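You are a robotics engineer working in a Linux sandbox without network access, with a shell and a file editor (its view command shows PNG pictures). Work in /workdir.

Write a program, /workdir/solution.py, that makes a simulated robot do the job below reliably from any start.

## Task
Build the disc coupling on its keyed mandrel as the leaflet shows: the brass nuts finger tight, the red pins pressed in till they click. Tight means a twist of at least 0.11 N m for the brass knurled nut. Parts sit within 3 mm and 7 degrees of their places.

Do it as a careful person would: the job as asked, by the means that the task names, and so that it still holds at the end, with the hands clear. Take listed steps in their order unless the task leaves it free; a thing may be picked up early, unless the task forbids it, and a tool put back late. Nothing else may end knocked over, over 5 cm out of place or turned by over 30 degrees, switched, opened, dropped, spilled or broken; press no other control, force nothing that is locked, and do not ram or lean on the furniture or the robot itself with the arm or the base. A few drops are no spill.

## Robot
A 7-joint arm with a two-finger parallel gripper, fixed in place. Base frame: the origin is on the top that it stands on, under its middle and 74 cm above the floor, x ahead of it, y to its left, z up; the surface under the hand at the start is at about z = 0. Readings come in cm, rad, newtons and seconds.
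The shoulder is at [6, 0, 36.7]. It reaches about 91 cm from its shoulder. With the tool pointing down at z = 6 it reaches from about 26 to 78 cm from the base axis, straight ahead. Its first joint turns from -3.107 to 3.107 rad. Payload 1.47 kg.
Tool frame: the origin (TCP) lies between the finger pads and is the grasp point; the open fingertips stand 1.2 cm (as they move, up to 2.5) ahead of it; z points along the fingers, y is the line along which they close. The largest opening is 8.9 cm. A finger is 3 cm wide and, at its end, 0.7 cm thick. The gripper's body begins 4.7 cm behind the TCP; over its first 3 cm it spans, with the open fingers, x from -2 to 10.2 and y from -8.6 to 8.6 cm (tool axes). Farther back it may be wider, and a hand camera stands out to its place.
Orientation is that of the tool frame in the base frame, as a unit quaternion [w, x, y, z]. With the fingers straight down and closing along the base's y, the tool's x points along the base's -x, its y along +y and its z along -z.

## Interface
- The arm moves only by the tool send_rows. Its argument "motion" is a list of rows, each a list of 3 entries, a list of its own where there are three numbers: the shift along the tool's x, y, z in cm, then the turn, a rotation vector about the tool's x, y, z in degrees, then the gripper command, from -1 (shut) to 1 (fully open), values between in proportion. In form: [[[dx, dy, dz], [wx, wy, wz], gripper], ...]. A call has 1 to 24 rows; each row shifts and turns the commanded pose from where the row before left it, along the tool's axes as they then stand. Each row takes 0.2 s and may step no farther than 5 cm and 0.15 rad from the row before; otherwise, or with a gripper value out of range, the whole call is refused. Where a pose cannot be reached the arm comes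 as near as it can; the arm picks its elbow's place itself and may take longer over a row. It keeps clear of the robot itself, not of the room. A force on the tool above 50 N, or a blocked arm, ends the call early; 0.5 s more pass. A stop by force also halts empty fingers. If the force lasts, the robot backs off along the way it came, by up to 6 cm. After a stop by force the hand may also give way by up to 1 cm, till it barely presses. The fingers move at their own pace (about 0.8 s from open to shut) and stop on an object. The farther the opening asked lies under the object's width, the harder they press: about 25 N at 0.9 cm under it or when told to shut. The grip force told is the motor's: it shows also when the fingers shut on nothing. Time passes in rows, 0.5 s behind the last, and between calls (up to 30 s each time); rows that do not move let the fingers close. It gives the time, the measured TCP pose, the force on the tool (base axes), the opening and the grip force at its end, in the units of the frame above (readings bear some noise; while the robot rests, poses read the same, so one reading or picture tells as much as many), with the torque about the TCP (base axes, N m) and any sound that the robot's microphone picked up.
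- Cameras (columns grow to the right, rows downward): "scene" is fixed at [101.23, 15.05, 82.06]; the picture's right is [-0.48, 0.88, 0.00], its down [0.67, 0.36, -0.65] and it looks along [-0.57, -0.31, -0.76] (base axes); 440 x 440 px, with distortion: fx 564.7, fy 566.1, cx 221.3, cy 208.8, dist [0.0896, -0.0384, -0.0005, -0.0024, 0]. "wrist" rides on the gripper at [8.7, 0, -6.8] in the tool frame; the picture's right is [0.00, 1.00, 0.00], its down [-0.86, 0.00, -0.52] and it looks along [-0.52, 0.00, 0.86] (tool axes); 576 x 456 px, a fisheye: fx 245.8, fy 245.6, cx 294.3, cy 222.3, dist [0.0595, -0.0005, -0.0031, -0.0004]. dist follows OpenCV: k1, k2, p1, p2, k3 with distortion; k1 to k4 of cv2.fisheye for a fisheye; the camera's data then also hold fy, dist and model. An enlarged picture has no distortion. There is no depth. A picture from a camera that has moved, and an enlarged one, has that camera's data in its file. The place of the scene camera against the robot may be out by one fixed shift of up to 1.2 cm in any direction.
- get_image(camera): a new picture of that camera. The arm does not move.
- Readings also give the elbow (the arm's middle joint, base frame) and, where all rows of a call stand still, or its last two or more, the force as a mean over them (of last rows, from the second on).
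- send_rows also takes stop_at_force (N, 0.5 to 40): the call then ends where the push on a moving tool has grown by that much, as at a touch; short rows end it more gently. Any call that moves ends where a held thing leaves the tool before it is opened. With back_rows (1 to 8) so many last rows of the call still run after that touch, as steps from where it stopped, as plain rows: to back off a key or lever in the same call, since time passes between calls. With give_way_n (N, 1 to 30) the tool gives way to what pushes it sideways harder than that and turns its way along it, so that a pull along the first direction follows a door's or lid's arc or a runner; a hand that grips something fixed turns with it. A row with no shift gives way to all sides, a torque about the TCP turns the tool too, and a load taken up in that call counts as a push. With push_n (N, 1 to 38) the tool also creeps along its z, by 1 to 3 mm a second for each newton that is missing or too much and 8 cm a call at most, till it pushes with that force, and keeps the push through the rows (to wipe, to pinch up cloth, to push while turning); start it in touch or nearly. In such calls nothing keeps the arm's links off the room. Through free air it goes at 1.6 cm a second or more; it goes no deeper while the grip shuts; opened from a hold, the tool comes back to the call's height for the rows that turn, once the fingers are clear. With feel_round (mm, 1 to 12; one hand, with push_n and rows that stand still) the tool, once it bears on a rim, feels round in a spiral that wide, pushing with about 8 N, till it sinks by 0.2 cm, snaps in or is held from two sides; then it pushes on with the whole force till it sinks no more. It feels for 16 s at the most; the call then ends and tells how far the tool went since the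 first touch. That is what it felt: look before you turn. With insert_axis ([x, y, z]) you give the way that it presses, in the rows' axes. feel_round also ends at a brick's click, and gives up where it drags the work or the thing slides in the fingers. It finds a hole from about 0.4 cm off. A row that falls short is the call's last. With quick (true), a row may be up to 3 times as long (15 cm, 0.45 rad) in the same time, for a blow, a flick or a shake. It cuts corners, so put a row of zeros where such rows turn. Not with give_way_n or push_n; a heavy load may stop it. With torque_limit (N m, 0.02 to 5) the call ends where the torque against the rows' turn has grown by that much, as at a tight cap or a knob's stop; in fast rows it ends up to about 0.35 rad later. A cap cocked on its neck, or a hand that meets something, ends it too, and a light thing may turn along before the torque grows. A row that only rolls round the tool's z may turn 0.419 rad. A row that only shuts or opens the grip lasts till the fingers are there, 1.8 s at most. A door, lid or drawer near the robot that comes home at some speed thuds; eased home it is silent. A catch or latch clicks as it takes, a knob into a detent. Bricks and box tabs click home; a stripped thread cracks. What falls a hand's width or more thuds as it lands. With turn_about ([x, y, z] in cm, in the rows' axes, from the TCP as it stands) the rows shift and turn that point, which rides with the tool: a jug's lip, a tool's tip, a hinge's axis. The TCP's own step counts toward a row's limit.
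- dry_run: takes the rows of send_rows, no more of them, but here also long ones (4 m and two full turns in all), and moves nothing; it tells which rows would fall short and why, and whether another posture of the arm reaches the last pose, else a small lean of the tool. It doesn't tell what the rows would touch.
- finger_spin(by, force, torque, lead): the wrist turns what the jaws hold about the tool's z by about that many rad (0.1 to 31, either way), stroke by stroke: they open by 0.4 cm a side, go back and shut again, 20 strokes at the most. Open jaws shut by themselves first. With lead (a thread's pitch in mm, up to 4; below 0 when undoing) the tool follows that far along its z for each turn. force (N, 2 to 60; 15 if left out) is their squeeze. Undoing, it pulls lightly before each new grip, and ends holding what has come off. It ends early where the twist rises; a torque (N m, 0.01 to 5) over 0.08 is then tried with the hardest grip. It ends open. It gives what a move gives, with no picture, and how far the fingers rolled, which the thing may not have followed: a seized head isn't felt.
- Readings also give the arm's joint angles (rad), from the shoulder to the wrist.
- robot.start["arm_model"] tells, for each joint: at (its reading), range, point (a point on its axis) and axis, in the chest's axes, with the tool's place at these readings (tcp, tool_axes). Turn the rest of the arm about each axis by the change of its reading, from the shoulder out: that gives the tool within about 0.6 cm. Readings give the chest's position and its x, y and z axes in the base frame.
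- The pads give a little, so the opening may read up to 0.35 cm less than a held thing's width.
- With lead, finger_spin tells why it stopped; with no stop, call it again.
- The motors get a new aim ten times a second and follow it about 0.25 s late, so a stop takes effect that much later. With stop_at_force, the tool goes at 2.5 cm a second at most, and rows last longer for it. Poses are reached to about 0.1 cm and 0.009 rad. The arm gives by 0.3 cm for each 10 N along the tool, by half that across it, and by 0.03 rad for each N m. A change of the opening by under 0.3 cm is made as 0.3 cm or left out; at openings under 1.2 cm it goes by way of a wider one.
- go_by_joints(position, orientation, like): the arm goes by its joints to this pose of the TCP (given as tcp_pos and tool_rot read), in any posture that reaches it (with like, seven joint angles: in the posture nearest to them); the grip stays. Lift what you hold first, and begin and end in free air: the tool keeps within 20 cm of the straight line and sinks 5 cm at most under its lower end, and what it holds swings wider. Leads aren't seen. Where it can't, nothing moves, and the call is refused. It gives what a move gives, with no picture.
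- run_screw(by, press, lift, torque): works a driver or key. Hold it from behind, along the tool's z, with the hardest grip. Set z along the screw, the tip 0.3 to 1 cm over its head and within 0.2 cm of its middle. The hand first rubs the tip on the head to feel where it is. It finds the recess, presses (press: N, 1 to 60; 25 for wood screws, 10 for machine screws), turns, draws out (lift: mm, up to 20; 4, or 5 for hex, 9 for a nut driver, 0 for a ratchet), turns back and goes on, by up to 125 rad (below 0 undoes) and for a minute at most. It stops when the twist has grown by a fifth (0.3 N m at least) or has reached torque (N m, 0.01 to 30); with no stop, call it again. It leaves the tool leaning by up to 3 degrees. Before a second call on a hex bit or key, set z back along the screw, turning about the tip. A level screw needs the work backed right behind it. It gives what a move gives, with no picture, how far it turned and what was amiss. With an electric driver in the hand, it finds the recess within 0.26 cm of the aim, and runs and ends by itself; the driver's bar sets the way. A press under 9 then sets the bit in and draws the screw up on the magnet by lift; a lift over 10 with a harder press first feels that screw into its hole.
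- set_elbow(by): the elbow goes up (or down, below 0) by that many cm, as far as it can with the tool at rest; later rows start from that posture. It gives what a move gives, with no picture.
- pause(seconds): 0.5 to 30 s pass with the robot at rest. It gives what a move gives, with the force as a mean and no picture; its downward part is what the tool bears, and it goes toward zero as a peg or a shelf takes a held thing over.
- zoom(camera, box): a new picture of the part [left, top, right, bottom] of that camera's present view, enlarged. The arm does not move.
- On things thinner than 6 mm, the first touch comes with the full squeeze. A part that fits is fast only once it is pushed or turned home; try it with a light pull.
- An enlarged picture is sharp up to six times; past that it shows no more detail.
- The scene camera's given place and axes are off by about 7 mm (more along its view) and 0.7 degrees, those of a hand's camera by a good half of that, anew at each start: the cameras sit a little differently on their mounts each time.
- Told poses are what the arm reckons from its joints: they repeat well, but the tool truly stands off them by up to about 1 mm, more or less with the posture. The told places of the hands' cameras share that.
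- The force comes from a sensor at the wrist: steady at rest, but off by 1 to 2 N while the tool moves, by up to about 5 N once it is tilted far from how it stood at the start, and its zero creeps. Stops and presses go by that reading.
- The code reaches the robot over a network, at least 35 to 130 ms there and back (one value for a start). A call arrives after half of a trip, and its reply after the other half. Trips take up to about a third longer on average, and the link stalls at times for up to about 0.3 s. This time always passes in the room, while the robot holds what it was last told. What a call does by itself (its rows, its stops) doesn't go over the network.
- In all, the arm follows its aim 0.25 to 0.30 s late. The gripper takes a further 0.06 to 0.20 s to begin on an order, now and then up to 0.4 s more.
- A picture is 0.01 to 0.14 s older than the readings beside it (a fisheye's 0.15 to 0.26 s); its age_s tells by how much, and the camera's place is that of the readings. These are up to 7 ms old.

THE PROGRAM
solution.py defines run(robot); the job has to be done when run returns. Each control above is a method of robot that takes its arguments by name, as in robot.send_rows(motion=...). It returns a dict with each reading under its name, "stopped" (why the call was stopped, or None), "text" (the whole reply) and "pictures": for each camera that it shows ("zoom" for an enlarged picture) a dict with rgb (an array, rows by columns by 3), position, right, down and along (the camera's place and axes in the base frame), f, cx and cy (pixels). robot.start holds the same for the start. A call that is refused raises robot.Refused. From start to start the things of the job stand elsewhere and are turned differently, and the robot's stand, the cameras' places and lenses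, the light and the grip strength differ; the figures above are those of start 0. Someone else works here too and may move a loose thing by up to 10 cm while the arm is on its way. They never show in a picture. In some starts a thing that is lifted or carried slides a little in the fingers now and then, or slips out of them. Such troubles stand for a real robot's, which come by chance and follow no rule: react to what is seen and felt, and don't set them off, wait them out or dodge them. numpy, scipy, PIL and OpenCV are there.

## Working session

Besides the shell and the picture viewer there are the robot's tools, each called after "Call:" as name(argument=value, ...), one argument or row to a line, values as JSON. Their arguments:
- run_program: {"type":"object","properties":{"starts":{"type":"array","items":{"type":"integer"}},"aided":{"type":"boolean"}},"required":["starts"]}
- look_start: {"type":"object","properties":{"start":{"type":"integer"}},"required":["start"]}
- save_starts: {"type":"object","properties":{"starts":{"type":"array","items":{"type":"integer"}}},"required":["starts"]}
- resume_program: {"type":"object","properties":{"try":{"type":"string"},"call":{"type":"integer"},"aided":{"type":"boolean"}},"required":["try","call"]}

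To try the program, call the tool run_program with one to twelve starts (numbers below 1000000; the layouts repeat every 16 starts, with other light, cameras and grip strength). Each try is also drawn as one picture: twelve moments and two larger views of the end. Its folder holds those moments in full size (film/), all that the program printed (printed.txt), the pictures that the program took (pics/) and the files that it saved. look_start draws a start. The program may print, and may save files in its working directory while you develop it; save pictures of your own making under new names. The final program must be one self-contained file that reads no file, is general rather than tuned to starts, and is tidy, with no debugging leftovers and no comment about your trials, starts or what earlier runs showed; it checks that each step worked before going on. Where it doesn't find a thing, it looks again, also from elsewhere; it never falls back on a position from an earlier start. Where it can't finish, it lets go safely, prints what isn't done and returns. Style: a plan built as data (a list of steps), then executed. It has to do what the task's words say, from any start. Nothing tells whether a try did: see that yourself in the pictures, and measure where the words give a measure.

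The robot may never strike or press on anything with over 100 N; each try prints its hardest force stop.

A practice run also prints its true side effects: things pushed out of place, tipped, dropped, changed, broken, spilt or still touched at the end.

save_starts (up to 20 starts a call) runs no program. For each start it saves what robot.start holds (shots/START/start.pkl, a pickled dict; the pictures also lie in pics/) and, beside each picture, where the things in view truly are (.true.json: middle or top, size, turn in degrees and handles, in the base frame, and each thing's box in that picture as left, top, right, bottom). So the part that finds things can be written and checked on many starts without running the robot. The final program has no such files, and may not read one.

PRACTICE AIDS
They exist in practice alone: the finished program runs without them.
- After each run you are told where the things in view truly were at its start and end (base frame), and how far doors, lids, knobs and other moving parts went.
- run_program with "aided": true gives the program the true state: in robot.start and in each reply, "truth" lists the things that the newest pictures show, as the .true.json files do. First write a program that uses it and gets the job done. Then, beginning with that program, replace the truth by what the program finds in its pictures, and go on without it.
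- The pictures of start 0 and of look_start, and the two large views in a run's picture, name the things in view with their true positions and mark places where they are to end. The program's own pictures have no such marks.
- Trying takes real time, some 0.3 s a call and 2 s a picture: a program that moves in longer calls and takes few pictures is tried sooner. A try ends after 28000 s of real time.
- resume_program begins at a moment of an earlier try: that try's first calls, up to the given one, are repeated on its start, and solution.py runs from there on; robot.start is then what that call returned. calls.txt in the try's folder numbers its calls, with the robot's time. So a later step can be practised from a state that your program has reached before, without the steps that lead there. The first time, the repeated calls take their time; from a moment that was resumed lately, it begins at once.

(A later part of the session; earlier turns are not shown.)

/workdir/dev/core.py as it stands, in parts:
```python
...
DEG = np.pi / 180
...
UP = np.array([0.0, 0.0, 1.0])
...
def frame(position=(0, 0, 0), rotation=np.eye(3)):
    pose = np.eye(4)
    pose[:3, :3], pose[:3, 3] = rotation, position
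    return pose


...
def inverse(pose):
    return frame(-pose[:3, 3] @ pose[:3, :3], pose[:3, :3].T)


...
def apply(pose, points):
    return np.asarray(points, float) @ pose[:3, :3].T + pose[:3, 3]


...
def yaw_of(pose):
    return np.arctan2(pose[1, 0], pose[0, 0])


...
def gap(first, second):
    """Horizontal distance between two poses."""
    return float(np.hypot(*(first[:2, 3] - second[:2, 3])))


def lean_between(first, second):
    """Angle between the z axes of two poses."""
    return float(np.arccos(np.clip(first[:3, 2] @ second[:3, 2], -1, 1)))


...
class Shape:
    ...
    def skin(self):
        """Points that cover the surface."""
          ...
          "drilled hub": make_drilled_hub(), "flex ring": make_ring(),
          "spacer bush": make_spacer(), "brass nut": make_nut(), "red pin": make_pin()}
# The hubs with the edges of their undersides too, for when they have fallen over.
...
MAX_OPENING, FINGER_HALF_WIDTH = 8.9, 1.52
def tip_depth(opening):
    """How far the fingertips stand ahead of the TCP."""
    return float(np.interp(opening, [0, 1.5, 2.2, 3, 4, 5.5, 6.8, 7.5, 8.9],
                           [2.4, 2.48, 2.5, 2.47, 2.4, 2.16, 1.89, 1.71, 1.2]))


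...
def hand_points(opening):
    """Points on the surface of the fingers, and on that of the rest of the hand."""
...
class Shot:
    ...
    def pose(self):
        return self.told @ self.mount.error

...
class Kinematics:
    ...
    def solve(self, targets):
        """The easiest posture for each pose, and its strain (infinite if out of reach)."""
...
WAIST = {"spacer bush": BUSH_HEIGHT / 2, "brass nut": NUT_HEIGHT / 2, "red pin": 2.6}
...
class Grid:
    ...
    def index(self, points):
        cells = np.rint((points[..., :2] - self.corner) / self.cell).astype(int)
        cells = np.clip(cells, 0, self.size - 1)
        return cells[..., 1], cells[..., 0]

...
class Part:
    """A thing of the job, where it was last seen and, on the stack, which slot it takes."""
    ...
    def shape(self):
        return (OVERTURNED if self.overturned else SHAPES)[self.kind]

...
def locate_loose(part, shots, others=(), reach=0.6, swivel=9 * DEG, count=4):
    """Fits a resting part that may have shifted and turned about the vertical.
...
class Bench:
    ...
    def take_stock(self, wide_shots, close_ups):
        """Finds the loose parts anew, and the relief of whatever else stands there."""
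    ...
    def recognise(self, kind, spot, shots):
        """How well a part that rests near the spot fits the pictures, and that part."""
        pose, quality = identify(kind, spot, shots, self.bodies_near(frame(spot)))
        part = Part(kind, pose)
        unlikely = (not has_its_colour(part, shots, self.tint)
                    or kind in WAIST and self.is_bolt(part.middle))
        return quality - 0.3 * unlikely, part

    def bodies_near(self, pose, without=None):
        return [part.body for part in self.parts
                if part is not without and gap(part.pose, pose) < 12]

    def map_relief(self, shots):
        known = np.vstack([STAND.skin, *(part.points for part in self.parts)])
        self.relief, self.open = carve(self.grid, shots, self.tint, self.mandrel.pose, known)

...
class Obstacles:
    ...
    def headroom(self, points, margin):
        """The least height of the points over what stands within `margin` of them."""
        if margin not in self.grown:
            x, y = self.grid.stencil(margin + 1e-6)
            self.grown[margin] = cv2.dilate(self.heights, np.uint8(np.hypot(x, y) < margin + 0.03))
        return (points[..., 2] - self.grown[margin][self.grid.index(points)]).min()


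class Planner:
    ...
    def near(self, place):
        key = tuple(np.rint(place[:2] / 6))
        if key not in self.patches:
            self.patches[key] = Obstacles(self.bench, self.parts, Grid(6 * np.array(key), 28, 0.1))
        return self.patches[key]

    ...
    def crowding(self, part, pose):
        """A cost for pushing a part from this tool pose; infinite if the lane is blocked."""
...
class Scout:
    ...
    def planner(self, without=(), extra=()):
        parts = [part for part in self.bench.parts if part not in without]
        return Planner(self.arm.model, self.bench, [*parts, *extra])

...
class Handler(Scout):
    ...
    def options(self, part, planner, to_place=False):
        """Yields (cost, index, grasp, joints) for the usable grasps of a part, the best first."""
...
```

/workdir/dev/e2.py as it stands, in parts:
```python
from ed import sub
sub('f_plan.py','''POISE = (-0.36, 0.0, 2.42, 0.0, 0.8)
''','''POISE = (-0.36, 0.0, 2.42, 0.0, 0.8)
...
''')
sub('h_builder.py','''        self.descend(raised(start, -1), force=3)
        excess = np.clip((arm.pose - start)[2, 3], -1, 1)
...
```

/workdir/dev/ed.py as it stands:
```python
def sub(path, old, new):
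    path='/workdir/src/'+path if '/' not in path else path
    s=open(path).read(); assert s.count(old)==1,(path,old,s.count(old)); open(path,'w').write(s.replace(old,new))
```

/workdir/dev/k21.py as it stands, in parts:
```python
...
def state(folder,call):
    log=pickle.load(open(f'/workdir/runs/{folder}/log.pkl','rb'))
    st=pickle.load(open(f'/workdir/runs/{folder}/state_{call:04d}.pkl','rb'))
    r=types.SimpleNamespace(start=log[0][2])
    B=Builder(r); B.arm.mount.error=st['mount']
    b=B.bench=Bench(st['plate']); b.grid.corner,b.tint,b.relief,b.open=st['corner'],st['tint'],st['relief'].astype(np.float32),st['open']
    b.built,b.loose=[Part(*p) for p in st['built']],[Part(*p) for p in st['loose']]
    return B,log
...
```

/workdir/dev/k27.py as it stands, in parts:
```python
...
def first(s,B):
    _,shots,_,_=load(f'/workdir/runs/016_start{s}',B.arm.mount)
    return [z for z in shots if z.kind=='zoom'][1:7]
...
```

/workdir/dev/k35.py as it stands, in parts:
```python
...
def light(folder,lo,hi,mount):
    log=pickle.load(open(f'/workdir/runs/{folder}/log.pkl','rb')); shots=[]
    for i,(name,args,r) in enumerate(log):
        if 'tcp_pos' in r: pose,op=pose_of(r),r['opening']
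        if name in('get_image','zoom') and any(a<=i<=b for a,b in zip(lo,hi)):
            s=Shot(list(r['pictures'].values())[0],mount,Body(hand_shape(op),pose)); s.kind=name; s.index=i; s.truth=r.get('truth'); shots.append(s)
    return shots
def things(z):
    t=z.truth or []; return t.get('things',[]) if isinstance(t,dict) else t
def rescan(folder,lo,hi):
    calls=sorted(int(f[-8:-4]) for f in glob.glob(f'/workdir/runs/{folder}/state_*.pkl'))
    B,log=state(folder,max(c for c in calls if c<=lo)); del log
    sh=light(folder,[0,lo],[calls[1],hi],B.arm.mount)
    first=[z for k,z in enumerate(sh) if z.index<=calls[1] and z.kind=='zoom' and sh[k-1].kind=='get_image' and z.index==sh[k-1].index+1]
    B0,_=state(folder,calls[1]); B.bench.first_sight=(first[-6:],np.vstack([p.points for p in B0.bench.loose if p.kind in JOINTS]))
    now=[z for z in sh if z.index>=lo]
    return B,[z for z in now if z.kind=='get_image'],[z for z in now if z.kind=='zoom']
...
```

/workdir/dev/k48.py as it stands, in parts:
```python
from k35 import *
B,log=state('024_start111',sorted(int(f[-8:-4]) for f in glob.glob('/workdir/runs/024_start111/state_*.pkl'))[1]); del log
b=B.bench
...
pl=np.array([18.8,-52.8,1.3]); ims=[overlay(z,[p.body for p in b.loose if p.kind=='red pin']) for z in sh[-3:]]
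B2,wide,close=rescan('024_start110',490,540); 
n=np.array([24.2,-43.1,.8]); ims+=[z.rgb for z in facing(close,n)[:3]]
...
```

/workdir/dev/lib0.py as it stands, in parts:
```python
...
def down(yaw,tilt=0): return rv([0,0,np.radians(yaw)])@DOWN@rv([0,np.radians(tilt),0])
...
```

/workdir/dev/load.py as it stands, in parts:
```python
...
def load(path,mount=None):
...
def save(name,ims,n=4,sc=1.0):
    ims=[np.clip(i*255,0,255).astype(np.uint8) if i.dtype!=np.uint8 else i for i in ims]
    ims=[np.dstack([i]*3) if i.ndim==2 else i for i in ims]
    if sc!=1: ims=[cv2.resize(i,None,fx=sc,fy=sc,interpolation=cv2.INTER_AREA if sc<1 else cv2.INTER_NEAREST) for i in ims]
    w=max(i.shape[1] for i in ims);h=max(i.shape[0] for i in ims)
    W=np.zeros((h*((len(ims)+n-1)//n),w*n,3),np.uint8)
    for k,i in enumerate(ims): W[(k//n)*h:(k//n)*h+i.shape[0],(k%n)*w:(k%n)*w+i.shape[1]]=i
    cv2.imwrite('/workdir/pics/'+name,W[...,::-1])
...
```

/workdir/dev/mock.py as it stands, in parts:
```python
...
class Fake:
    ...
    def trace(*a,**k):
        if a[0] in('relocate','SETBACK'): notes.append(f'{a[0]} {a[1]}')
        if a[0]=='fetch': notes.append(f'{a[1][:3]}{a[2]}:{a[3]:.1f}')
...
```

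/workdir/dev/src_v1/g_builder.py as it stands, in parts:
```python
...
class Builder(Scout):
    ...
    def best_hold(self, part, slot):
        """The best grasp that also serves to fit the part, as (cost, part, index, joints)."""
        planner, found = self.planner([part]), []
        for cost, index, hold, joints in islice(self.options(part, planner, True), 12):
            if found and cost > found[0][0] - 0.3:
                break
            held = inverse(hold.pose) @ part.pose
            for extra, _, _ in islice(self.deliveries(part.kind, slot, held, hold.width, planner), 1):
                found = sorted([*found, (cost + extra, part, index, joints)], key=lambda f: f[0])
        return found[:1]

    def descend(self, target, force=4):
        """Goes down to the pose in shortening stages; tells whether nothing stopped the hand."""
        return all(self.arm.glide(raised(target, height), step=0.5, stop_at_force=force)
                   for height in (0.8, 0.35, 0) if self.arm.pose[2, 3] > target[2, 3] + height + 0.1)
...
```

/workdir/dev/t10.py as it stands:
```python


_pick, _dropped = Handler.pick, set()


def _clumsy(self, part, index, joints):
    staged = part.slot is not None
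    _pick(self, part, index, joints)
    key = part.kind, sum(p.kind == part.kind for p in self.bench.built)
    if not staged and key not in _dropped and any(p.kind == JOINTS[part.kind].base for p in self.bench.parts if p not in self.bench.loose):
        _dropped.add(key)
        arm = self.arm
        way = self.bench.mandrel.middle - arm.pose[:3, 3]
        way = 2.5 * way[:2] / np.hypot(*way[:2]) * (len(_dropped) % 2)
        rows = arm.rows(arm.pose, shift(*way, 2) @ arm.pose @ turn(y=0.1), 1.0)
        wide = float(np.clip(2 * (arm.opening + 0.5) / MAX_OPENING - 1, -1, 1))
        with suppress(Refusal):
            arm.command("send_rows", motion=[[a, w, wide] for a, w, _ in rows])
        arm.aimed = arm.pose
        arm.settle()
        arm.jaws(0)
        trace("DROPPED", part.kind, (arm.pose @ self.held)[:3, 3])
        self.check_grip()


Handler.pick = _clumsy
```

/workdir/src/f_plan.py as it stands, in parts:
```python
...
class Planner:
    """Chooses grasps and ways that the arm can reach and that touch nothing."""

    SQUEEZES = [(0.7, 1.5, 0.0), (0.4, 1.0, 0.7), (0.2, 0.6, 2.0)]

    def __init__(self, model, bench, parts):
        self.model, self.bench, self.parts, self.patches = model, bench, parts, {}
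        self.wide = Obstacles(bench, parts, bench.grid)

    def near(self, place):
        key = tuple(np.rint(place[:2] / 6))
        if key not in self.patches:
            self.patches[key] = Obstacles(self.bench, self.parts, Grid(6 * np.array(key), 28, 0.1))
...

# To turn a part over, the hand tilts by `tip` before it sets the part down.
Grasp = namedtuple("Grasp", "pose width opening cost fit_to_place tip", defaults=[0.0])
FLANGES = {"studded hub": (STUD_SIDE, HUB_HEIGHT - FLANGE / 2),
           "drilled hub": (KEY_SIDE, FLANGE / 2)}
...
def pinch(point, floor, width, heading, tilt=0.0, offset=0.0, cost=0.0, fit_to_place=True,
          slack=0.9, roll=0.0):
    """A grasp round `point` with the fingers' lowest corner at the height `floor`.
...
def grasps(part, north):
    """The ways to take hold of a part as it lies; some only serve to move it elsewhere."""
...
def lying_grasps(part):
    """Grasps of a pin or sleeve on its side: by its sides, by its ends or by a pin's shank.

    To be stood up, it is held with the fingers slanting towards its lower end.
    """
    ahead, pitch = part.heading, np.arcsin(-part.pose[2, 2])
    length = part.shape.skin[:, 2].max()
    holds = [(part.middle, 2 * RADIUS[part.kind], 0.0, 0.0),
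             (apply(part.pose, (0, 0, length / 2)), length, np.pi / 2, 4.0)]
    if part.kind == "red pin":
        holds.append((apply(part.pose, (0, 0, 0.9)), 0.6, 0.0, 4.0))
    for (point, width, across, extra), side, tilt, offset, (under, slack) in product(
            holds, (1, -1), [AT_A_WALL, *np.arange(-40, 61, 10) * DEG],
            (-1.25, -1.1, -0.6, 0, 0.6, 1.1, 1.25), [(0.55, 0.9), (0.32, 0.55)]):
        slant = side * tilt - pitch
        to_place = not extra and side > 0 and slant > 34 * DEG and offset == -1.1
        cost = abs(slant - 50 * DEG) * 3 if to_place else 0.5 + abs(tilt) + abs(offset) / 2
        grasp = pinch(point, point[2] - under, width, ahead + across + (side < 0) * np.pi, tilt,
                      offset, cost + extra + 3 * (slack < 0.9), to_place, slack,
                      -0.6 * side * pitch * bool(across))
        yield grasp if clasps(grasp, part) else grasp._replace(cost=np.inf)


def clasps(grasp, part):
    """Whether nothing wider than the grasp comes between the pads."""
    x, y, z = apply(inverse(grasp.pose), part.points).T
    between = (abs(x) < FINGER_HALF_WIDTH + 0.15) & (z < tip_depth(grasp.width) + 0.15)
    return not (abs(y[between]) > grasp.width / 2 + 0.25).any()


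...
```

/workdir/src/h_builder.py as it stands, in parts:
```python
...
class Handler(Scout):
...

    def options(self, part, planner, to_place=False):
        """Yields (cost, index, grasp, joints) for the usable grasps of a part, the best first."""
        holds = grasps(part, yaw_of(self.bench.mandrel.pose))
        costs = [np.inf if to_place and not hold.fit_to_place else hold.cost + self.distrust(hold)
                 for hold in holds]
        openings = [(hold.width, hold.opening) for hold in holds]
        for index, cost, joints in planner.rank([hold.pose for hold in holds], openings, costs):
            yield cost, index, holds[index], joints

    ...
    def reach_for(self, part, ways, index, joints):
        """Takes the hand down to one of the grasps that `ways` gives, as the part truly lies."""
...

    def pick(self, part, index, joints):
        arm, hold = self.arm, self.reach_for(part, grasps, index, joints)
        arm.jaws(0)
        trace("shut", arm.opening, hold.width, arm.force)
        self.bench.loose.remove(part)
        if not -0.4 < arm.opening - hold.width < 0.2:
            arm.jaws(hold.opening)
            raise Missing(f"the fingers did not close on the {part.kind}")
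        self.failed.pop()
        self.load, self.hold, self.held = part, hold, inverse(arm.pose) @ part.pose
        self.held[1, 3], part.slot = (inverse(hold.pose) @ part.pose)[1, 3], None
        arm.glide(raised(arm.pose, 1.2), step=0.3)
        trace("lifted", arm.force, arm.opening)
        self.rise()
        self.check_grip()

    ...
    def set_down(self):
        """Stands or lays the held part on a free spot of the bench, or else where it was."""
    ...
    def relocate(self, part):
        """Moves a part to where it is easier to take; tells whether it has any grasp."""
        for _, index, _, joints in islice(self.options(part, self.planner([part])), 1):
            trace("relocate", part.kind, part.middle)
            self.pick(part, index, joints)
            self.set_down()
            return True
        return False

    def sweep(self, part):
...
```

View /workdir/pics/a.png

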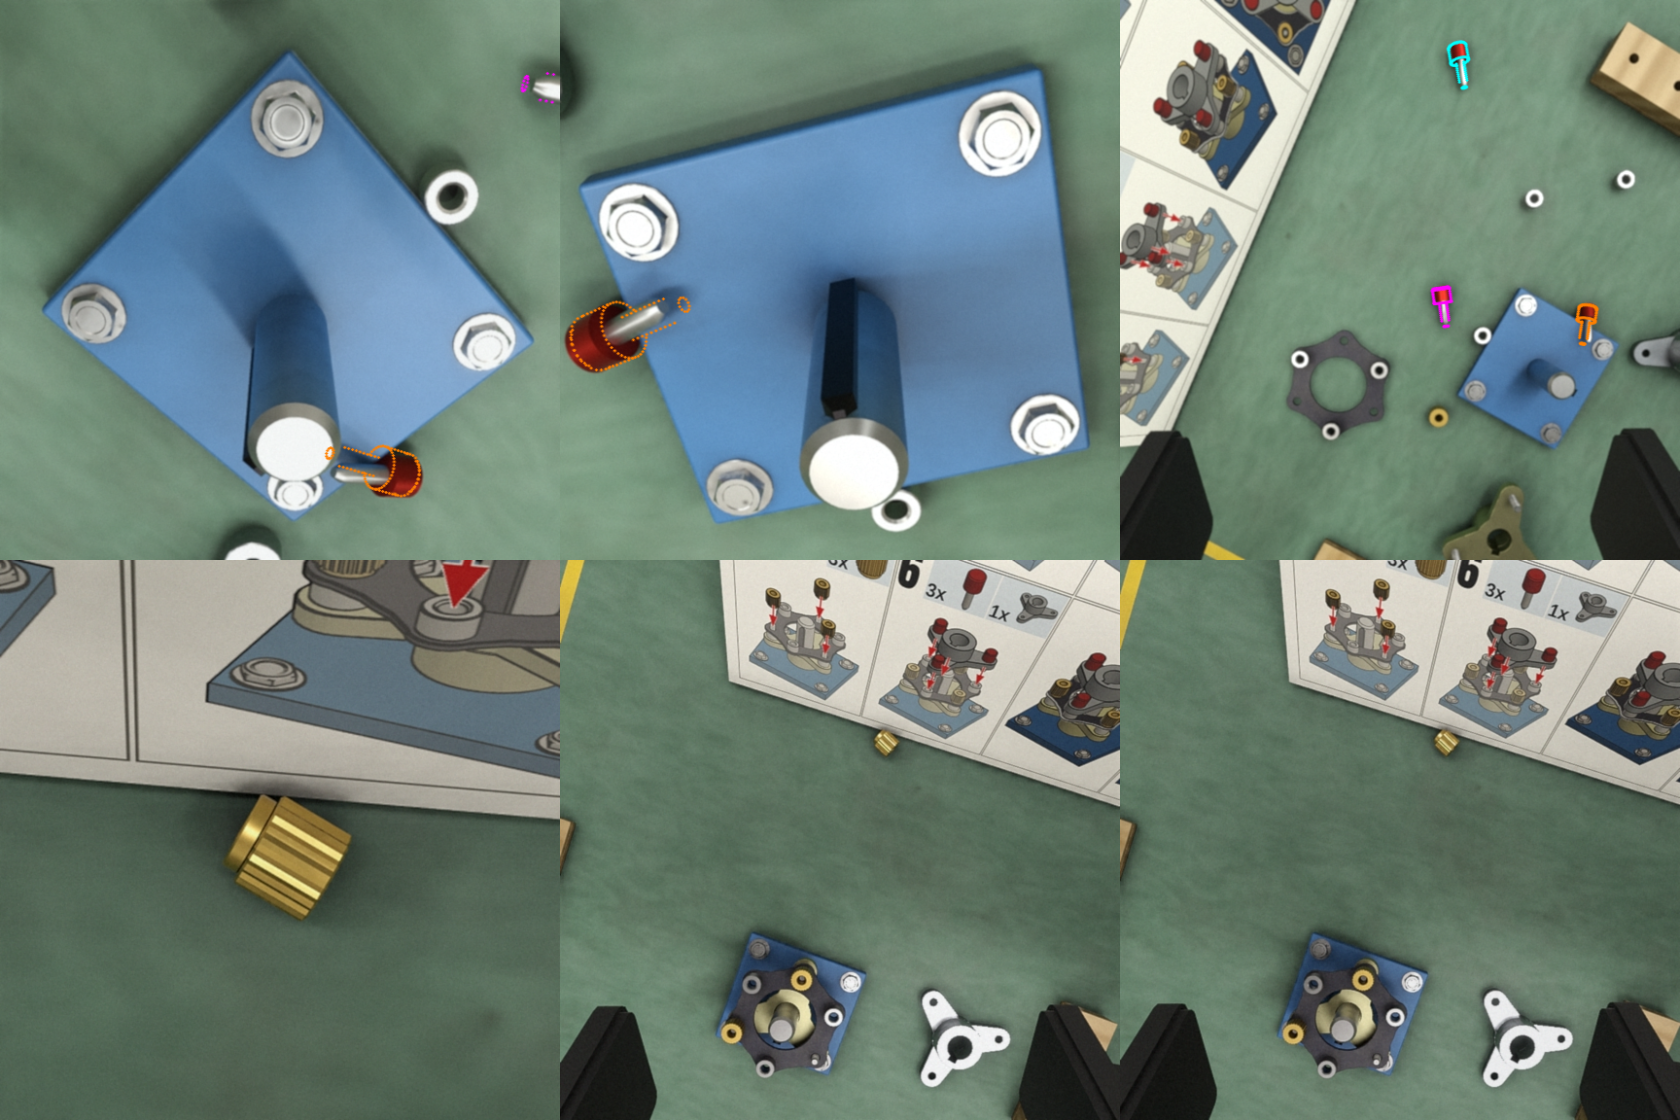

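```bash
cd /workdir/dev; cat > k49.py <<'E'
from k35 import *
B,wide,close=rescan('024_start110',495,524); b=B.bench
b.take_stock(wide,close)
z=light('024_start110',[528],[528],B.arm.mount)
q,sp=b.recognise('brass nut',np.array([24.2,-43.1,0]),z); b.loose.append(sp); b.map_relief(wide+close)
pickle.dump(dict(relief=b.relief,open=b.open,loose=[(p.kind,p.pose,p.slot) for p in b.loose]),open('/tmp/rel110.pkl','wb'))
pl=b.mandrel.pose; loc=apply(inverse(pl),sp.middle); print(q,loc,(sp.heading-yaw_of(pl))/DEG)
print(np.arange(-6,2,.4).round(1))
for dy in (-6,-3,-1.5,0,1.5,3,6): print(dy,b.relief[b.grid.index(apply(pl,[(loc[0]+x,loc[1]+dy,0) for x in np.arange(-6,2,.4)]))].round(1).tolist())
P=B.planner([sp]); 
for ways in (grasps,pushes):
  H=ways(sp,yaw_of(pl)); O=P.near(sp.middle); res=[]
  for k,h in enumerate(H):
    if not np.isfinite(h.cost): continue
    f,r=(apply(h.pose,np.vstack(c)) for c in zip(*(hand_points(round(w,1)) for w in (h.width,h.opening))))
    a,c=O.headroom(f,.2),O.headroom(r,.6); 
    w=r[(r[:,2]-O.grown[.6][O.grid.index(r)]).argmin()]
    res.append((round(min(a-.09,c-.6),2),k,round(a,1),round(c,1),(h.pose[:3,0]@pl[:3,:3]).round(2),(h.pose[:3,2]@pl[:3,:3]).round(2),apply(inverse(h.pose),w).round(1),h.width,round(h.cost,1), P.crowding(sp,h.pose) if ways is pushes else 0))
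  for r in sorted(res,key=lambda r:-r[0])[:5]: print(*r)
print([t for t in things(close[0]) if t['name']=='leaflet'])
E
python k49.py
```

```text
0.8429771065711975 [-23.10376812  -0.03103897   0.80055672] -111.63639674385902
[-6.  -5.6 -5.2 -4.8 -4.4 -4.  -3.6 -3.2 -2.8 -2.4 -2.  -1.6 -1.2 -0.8
 -0.4  0.   0.4  0.8  1.2  1.6]
-6 [17.5, 16.0, 14.5, 14.5, 13.0, 11.5, 11.5, 10.0, 7.0, 5.5, 5.5, 4.0, 2.5, 2.5, 0.0, 0.0, 0.0, 0.0, 0.0, 0.0]
-3 [17.5, 16.0, 14.5, 14.5, 13.0, 11.5, 10.0, 10.0, 7.0, 5.5, 5.5, 4.0, 2.5, 2.5, 0.0, 0.0, 0.0, 0.0, 0.0, 0.0]
-1.5 [16.0, 16.0, 14.5, 13.0, 13.0, 11.5, 10.0, 7.0, 7.0, 5.5, 4.0, 4.0, 2.5, 0.0, 0.0, 0.0, 0.0, 0.0, 0.0, 0.0]
0 [16.0, 14.5, 14.5, 13.0, 11.5, 11.5, 10.0, 7.0, 7.0, 5.5, 4.0, 2.5, 2.5, 0.0, 0.0, 0.0, 0.0, 0.0, 0.0, 0.0]
1.5 [17.5, 16.0, 14.5, 13.0, 13.0, 11.5, 10.0, 10.0, 7.0, 5.5, 4.0, 4.0, 2.5, 0.0, 0.0, 0.0, 0.0, 0.0, 0.0, 0.0]
3 [16.0, 14.5, 13.0, 13.0, 11.5, 10.0, 10.0, 7.0, 5.5, 5.5, 4.0, 2.5, 0.0, 0.0, 0.0, 0.0, 0.0, 0.0, 0.0, 0.0]
6 [16.0, 14.5, 13.0, 13.0, 11.5, 10.0, 7.0, 7.0, 5.5, 4.0, 4.0, 2.5, 0.0, 0.0, 0.0, 0.0, 0.0, 0.0, 0.0, 0.0]
-1.96 336 -1.9 0.3 [ 0.92 -0.37 -0.14] [-0.13  0.05 -0.99] [-1.5  3.4 -1.2] 1.6 5.3 0
-1.96 338 -1.9 -1.2 [ 0.92 -0.37 -0.14] [-0.13  0.05 -0.99] [-1.4  3.5 -1.2] 1.6 5.2 0
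-2.96 659 -2.9 2.3 [-0.46  0.18  0.87] [-0.8   0.32 -0.5 ] [-5.6 -1.8 -8.3] 1.6 9.2 0
-3.37 396 -3.3 -2.0 [ 0.92 -0.36 -0.17] [-0.16  0.06 -0.98] [-2.3  5.1 -4.7] 1.6 5.0 0
-3.43 660 -3.3 2.1 [-0.46  0.18  0.87] [-0.8   0.32 -0.5 ] [-5.6 -1.8 -8.3] 1.6 6.1 0
0.2 408 0.3 2.2 [ 0.81 -0.47 -0.34] [-0.3   0.17 -0.94] [-1.   5.3 -3. ] 0 1.0 inf
0.13 57 0.3 0.7 [ 0.66  0.66 -0.34] [-0.24 -0.24 -0.94] [-1.  -5.3 -3. ] 0 1.0 inf
-0.1 390 0.3 0.5 [ 0.66 -0.66 -0.34] [-0.24  0.24 -0.94] [-0.3  5.3 -3. ] 0 1.0 inf
-1.26 39 -1.2 3.7 [ 0.81  0.47 -0.34] [-0.3  -0.17 -0.94] [-1.  -5.3 -3. ] 0 1.0 inf
-1.35 426 -1.3 3.7 [ 0.91 -0.24 -0.34] [-0.33  0.09 -0.94] [-1.   5.3 -3. ] 0 1.0 inf
[{'name': 'leaflet', 'centre': [11.5, -46.0, 13.3], 'size': [42.0, 19.3, 26.5], 'yaw': 138.0, 'tilt': 0, 'foot_top_z': [0.0, 26.5]}]
```

```bash
cd /workdir/dev; cat > k50.py <<'E'
from k35 import *
B,log=state('024_start111',90); del log; b=B.bench; pl=b.mandrel.pose
sp=min([p for p in b.loose if p.kind=='red pin'],key=lambda p:gap(p.pose,pl))
print(apply(inverse(pl),sp.middle),apply(inverse(pl),sp.pose[:3,3]),sp.tilt,(sp.heading-yaw_of(pl))/DEG,lean_between(sp.pose,frame())/DEG)
sh=light('024_start111',[0],[70],B.arm.mount)
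print([t for t in things(sh[3]) if 'pin' in t['name'] and t['centre'][2]>1.2])
P=B.planner([sp])
print([(round(c,1),i) for c,i,h,j in islice(B.options(sp,P),5)])
for ways in (grasps,pushes):
  H=ways(sp,yaw_of(pl)); O=P.near(sp.middle); res=[]
  for k,h in enumerate(H):
    if not np.isfinite(h.cost): continue
    f,r=(apply(h.pose,np.vstack(c)) for c in zip(*(hand_points(round(w,1)) for w in (h.width,h.opening))))
    a,c=O.headroom(f,.2),O.headroom(r,.6); 
    w=r[(r[:,2]-O.grown[.6][O.grid.index(r)]).argmin()]; wf=f[(f[:,2]-O.grown[.2][O.grid.index(f)]).argmin()]
    res.append((round(min(a-.09,c-.6),2),k,round(a,2),round(c,1),(h.pose[:3,0]@pl[:3,:3]).round(2),(h.pose[:3,2]@pl[:3,:3]).round(2),apply(inverse(pl),wf).round(1),h.width,round(h.cost,1), P.crowding(sp,h.pose) if ways is pushes else 0,B.arm.model.solve([h.pose])[1].round(1) if a>0 and c>.6 else 0))
  for r in sorted(res,key=lambda r:-r[0])[:6]: print(*r)
z=[s for s in sh if s.kind=='zoom' and s.index<=43]
for s in z[-2:]:
  f=locate_loose(sp,[s],b.bodies_near(sp.pose,sp)); p=Part(sp.kind,f.pose); print(f.quality,apply(inverse(pl),p.middle),(p.heading-yaw_of(pl))/DEG,lean_between(p.pose,frame())/DEG)
im=np.uint8(np.clip(b.relief*9,0,255))[::-1]
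B0,_=state('024_start111',43)
save('a.png',[cv2.resize(np.uint8(np.clip(x.bench.relief*9,0,255)+60*x.bench.open*(x.bench.relief<10))[::-1],None,fx=2,fy=2,interpolation=0) for x in (B0,B)],2)
E
python k50.py
```

```text
[1.12450534 6.09801701 0.73030148] [1.7613014  3.71651291 1.55669666] 112 -75.02976977048571 108.5326073090774
[{'name': 'red drive pin', 'centre': [18.8, -52.8, 1.3], 'size': [1.4, 1.4, 3.2], 'yaw': -96.0, 'tilt': 117, 'foot_top_z': [-0.2, 2.8]}]
[]
-0.05 375 0.04 1.8 [ 0.86  0.13 -0.49] [-0.44 -0.29 -0.85] [2.1 3.7 1. ] 3.2 8.6 0 [0.2]
-0.05 377 0.04 1.8 [ 0.86  0.13 -0.49] [-0.44 -0.29 -0.85] [1.9 3.6 1. ] 3.2 8.6 0 [0.2]
-0.05 389 0.04 2.8 [ 0.92  0.18 -0.34] [-0.28 -0.26 -0.92] [2.1 3.7 1. ] 3.2 8.4 0 [0.1]
-0.05 391 0.04 2.8 [ 0.92  0.18 -0.34] [-0.28 -0.26 -0.92] [2.  3.6 1. ] 3.2 8.5 0 [0.1]
-0.05 401 0.04 2.2 [ 0.96  0.22 -0.17] [-0.12 -0.23 -0.97] [2.6 3.8 1. ] 3.2 8.0 0 [0.1]
-0.05 593 0.04 2.0 [-0.96 -0.22  0.17] [-0.12 -0.23 -0.97] [2.6 3.8 1. ] 3.2 8.0 0 [0.1]
0.11 9 0.2 2.9 [ 1. -0.  0.] [-0. -0. -1.] [-0.4  8.7  0.2] 0 0.0 inf [0.]
0.11 10 0.2 2.9 [ 1. -0.  0.] [-0. -0. -1.] [0.6 8.7 0.2] 0 1.0 inf [0.]
0.11 11 0.2 2.9 [ 1. -0.  0.] [-0. -0. -1.] [-1.4  8.7  0.2] 0 1.0 inf [0.]
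0.11 12 0.2 2.7 [ 0.94 -0.   -0.34] [-0.34 -0.   -0.94] [2.5 8.7 0.2] 0 1.0 inf [0.2]
0.11 14 0.2 2.7 [ 0.94 -0.   -0.34] [-0.34 -0.   -0.94] [1.4 8.7 0.2] 0 2.0 inf [0.2]
0.11 15 0.2 2.7 [ 0.94 -0.    0.34] [ 0.34 -0.   -0.94] [-0.2  8.7  0.2] 0 1.0 inf [0.2]
0.551252007484436 [1.23460044 6.21884725 0.73311938] -71.94398729775757 111.4342054168543
0.7161298394203186 [1.10008888 6.20868641 0.69554982] -68.66514305765436 116.02032687915907
```

View /workdir/pics/a.png

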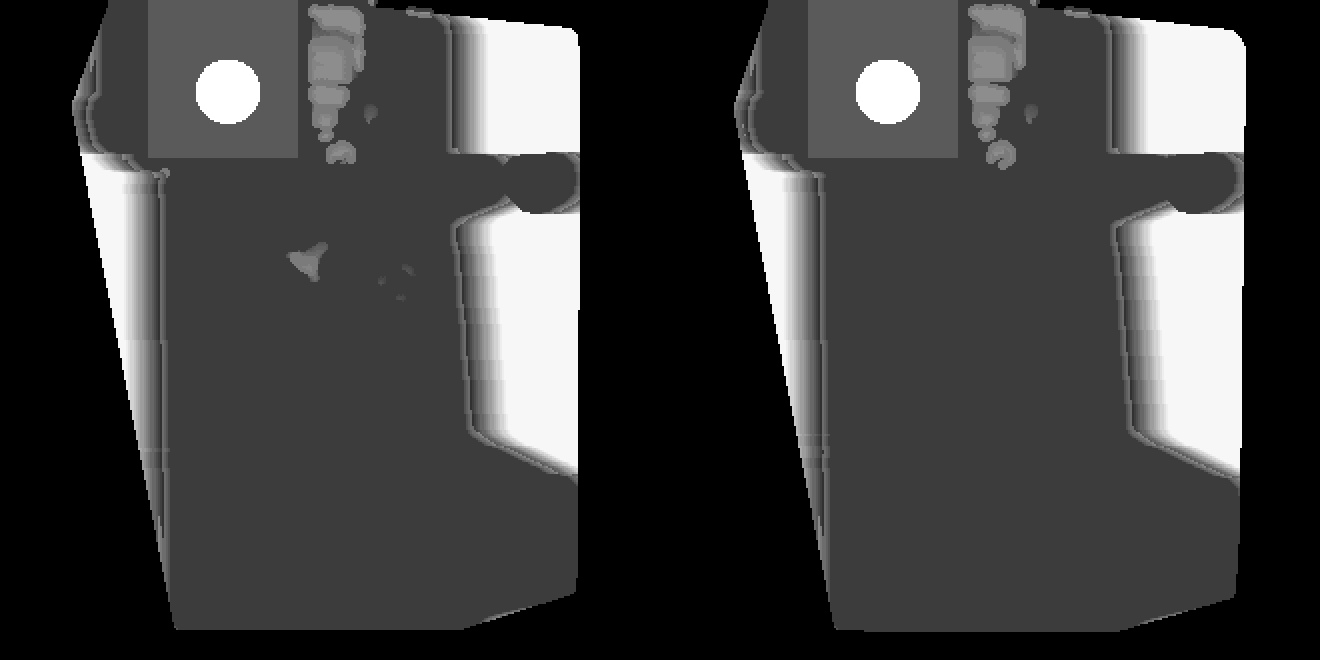

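```bash
cd /workdir/dev; cat > e3.py <<'E'
from ed import sub
sub('f_plan.py','''    SQUEEZES = [(0.7, 1.5, 0.0), (0.4, 1.0, 0.7), (0.2, 0.6, 2.0)]
''','''    # The room round the fingers and round the rest of the hand, with its cost.
    SQUEEZES = [(0.7, 1.5, 0.0), (0.4, 1.0, 0.7), (0.2, 0.6, 2.0), (0.1, 0.3, 6.0)]
''')
sub('f_plan.py','''# To turn a part over, the hand tilts by `tip` before it sets the part down.
Grasp = namedtuple("Grasp", "pose width opening cost fit_to_place tip", defaults=[0.0])
''','''# To turn a part over, the hand tilts by `tip` before it sets the part down.  A part that is
# taken askew may swivel and let the fingers close farther by `play`.
Grasp = namedtuple("Grasp", "pose width opening cost fit_to_place tip play", defaults=[0.0, 0.0])
''')
sub('f_plan.py','''def clasps(grasp, part):
    """Whether nothing wider than the grasp comes between the pads."""
    x, y, z = apply(inverse(grasp.pose), part.points).T
    between = (abs(x) < FINGER_HALF_WIDTH + 0.15) & (z < tip_depth(grasp.width) + 0.15)
    return not (abs(y[between]) > grasp.width / 2 + 0.25).any()
''','''def span_between_pads(grasp, points):
    """From where to where, along the line of closing, points come between the pads."""
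    x, y, z = apply(inverse(grasp.pose), points).T
    y = y[(abs(x) < FINGER_HALF_WIDTH + 0.15) & (z < tip_depth(grasp.width) + 0.15)]
    return np.array([y.min(initial=0), y.max(initial=0)])


def skew_grasps(part, north):
    """Grasps of a small part that need not be square to it, to get it out of a tight spot."""
    points, middle, found = part.points, part.middle, []
    for heading, tilt, offset, under in product(
            north + np.arange(0, 360, 15) * DEG, np.array([-30, -15, -8, 0, 8, 15, 30, 45]) * DEG,
            (-1.3, -1.1, -0.6, 0, 0.6, 1.1, 1.3), (0.5, 0.25)):
        floor = middle[2] - under
        trial = pinch(middle + 0.25 * UP, floor, 1.5, heading, tilt, offset)
        span = span_between_pads(trial, points)
        width = max(np.ptp(span) - 0.1, 0.6)
        grasp = pinch(middle + 0.25 * UP + span.mean() * trial.pose[:3, 1], floor, width, heading,
                      tilt, offset, 2 * width + abs(tilt) + offset ** 2 - 3 * under, False, 0.7)
        found.append(grasp._replace(play=max(width - 1.2, 0)))
    return found
''')
sub('f_plan.py','''    length = part.shape.skin[:, 2].max()
''','''    points, length = part.points, part.shape.skin[:, 2].max()
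''')
sub('f_plan.py','''        yield grasp if clasps(grasp, part) else grasp._replace(cost=np.inf)
''','''        fits = abs(span_between_pads(grasp, points)).max() < width / 2 + 0.25
        yield grasp if fits else grasp._replace(cost=np.inf)
''')
sub('h_builder.py','''    def options(self, part, planner, to_place=False):
        """Yields (cost, index, grasp, joints) for the usable grasps of a part, the best first."""
        holds = grasps(part, yaw_of(self.bench.mandrel.pose))
''','''    def options(self, part, planner, to_place=False, ways=grasps):
        """Yields (cost, index, grasp, joints) for the usable grasps of a part, the best first."""
        holds = ways(part, yaw_of(self.bench.mandrel.pose))
''')
sub('h_builder.py','''    def pick(self, part, index, joints):
        arm, hold = self.arm, self.reach_for(part, grasps, index, joints)
''','''    def pick(self, part, index, joints, ways=grasps):
        arm, hold = self.arm, self.reach_for(part, ways, index, joints)
''')
sub('h_builder.py','''        if not -0.4 < arm.opening - hold.width < 0.2:
''','''        if not -0.4 - hold.play < arm.opening - hold.width < 0.2:
''')
sub('h_builder.py','''        for _, index, _, joints in islice(self.options(part, self.planner([part])), 1):
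            trace("relocate", part.kind, part.middle)
            self.pick(part, index, joints)
            self.set_down()
            return True
        return False
''','''        planner, found = self.planner([part]), []
        for ways in (grasps, skew_grasps) if part.kind in WAIST else (grasps,):
            found += [(cost, index, joints, ways) for cost, index, _, joints
                      in islice(self.options(part, planner, ways=ways), 1)]
            if found and found[0][0] < 8:
                break
        if found:
            trace("relocate", part.kind, part.middle, [(round(f[0], 1), f[3].__name__) for f in found])
            self.pick(part, *min(found, key=lambda way: way[0])[1:])
            self.set_down()
        return bool(found)
''')
E
python e3.py; sed -i 's/def _clumsy(self, part, index, joints):/def _clumsy(self, part, index, joints, *more):/; s/_pick(self, part, index, joints)/_pick(self, part, index, joints, *more)/' t9.py t10.py
cat > k51.py <<'E'
from k35 import *
def best(B,sp,P,ways):
    for c,i,h,j in B.options(sp,P,ways=ways): return round(c,1),round(h.width,2),h.pose[:3,0].round(2),h.pose[:3,2].round(2)
B,log=state('024_start110',494); b=B.bench; d=pickle.load(open('/tmp/rel110.pkl','rb')); b.relief,b.open,b.loose=d['relief'],d['open'],[Part(*p) for p in d['loose']]
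sp=b.loose[-1]; t=time.time(); print(best(B,sp,B.planner([sp]),grasps),best(B,sp,B.planner([sp]),skew_grasps),time.time()-t)
B,log=state('021_start13',304); b=B.bench; d=pickle.load(open('/tmp/rel.pkl','rb')); b.relief,b.open,b.loose=d['relief'],d['open'],[Part(*p) for p in d['loose']]
sp=b.loose[-1]; print(best(B,sp,B.planner([sp]),grasps),best(B,sp,B.planner([sp]),skew_grasps))
for call in (90,567):
  B,log=state('024_start111',call); b=B.bench
  sp=min([p for p in b.loose if p.kind=='red pin'],key=lambda p:gap(p.pose,b.mandrel.pose))
  print(best(B,sp,B.planner([sp]),grasps),best(B,sp,B.planner([sp]),skew_grasps))
E
python k51.py
```

```text
None (np.float64(6.4), np.float64(1.86), array([ 0.7 ,  0.7 , -0.14]), array([-0.1 , -0.1 , -0.99])) 2.339219570159912
None None
(np.float64(10.1), 1.4, array([ 0.26, -0.97,  0.  ]), array([-0., -0., -1.])) (np.float64(3.6), np.float64(1.56), array([-0., -1.,  0.]), array([-0.,  0., -1.]))
None (np.float64(4.2), np.float64(1.57), array([-0.  , -0.99, -0.14]), array([ 0.  ,  0.14, -0.99]))
```

```bash
cd /workdir; ls; ls src dev runs | head -150; wc -l src/*
```

```text
dev
mont.py
pics
runs
shots
solution.py
src
src_v2
src_v3
src_v4
start0
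dev:
bench0.pkl
bench1.pkl
bench10.pkl
bench11.pkl
bench12.pkl
bench13.pkl
bench14.pkl
bench15.pkl
bench2.pkl
bench3.pkl
bench4.pkl
bench5.pkl
bench6.pkl
bench7.pkl
bench8.pkl
bench9.pkl
cal.pkl
core.py
e1.py
e2.py
e3.py
e4.py
ed.py
fm.py
harness.py
k1.py
k10.py
k11.py
k12.py
k13.py
k14.py
k15.py
k16.py
k17.py
k18.py
k19.py
k2.py
k20.py
k21.py
k22.py
k23.py
k24.py
k25.py
k26.py
k27.py
k28.py
k29.py
k3.py
k30.py
k31.py
k32.py
k33.py
k34.py
k35.py
k36.py
k37.py
k38.py
k39.py
k4.py
k40.py
k41.py
k42.py
k43.py
k44.py
k45.py
k46.py
k47.py
k48.py
k49.py
k5.py
k50.py
k51.py
k6.py
k7.py
k8.py
k9.py
kin0.py
lg.py
lib0.py
load.py
m1.py
m2.py
meas.py
mk.sh
mock.py
prof
src_v1
strip.py
t1.py
t10.py
t11.py
t12.py
t2.py
t3.py
t4.py
t5.py
t6.py
t7.py
t8.py
t9.py

runs:
002_start1
003_start4
004_start4
005_start4
006_start4
007_start4
007_start6
008_start0
008_start1
008_start2
008_start3
008_start5
008_start7
008_start8
009_start10
009_start11
009_start12
009_start13
009_start14
009_start15
009_start9
010_start11
011_start9
012_start9
013_start9
014_start0
014_start11
014_start14
015_start0
015_start11
015_start14
015_start6
016_start1
016_start2
016_start3
016_start5
017_start6
018_start6
019_start1
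019_start2
019_start3
019_start5
020_start1
020_start3
020_start5
020_start7
021_start10
    99 src/a_geometry.py
   271 src/b_shapes.py
   271 src/c_vision.py
   184 src/d_arm.py
   398 src/e_bench.py
   418 src/f_plan.py
   271 src/g_scout.py
   414 src/h_builder.py
    44 src/i_plan.py
  2370 total
```

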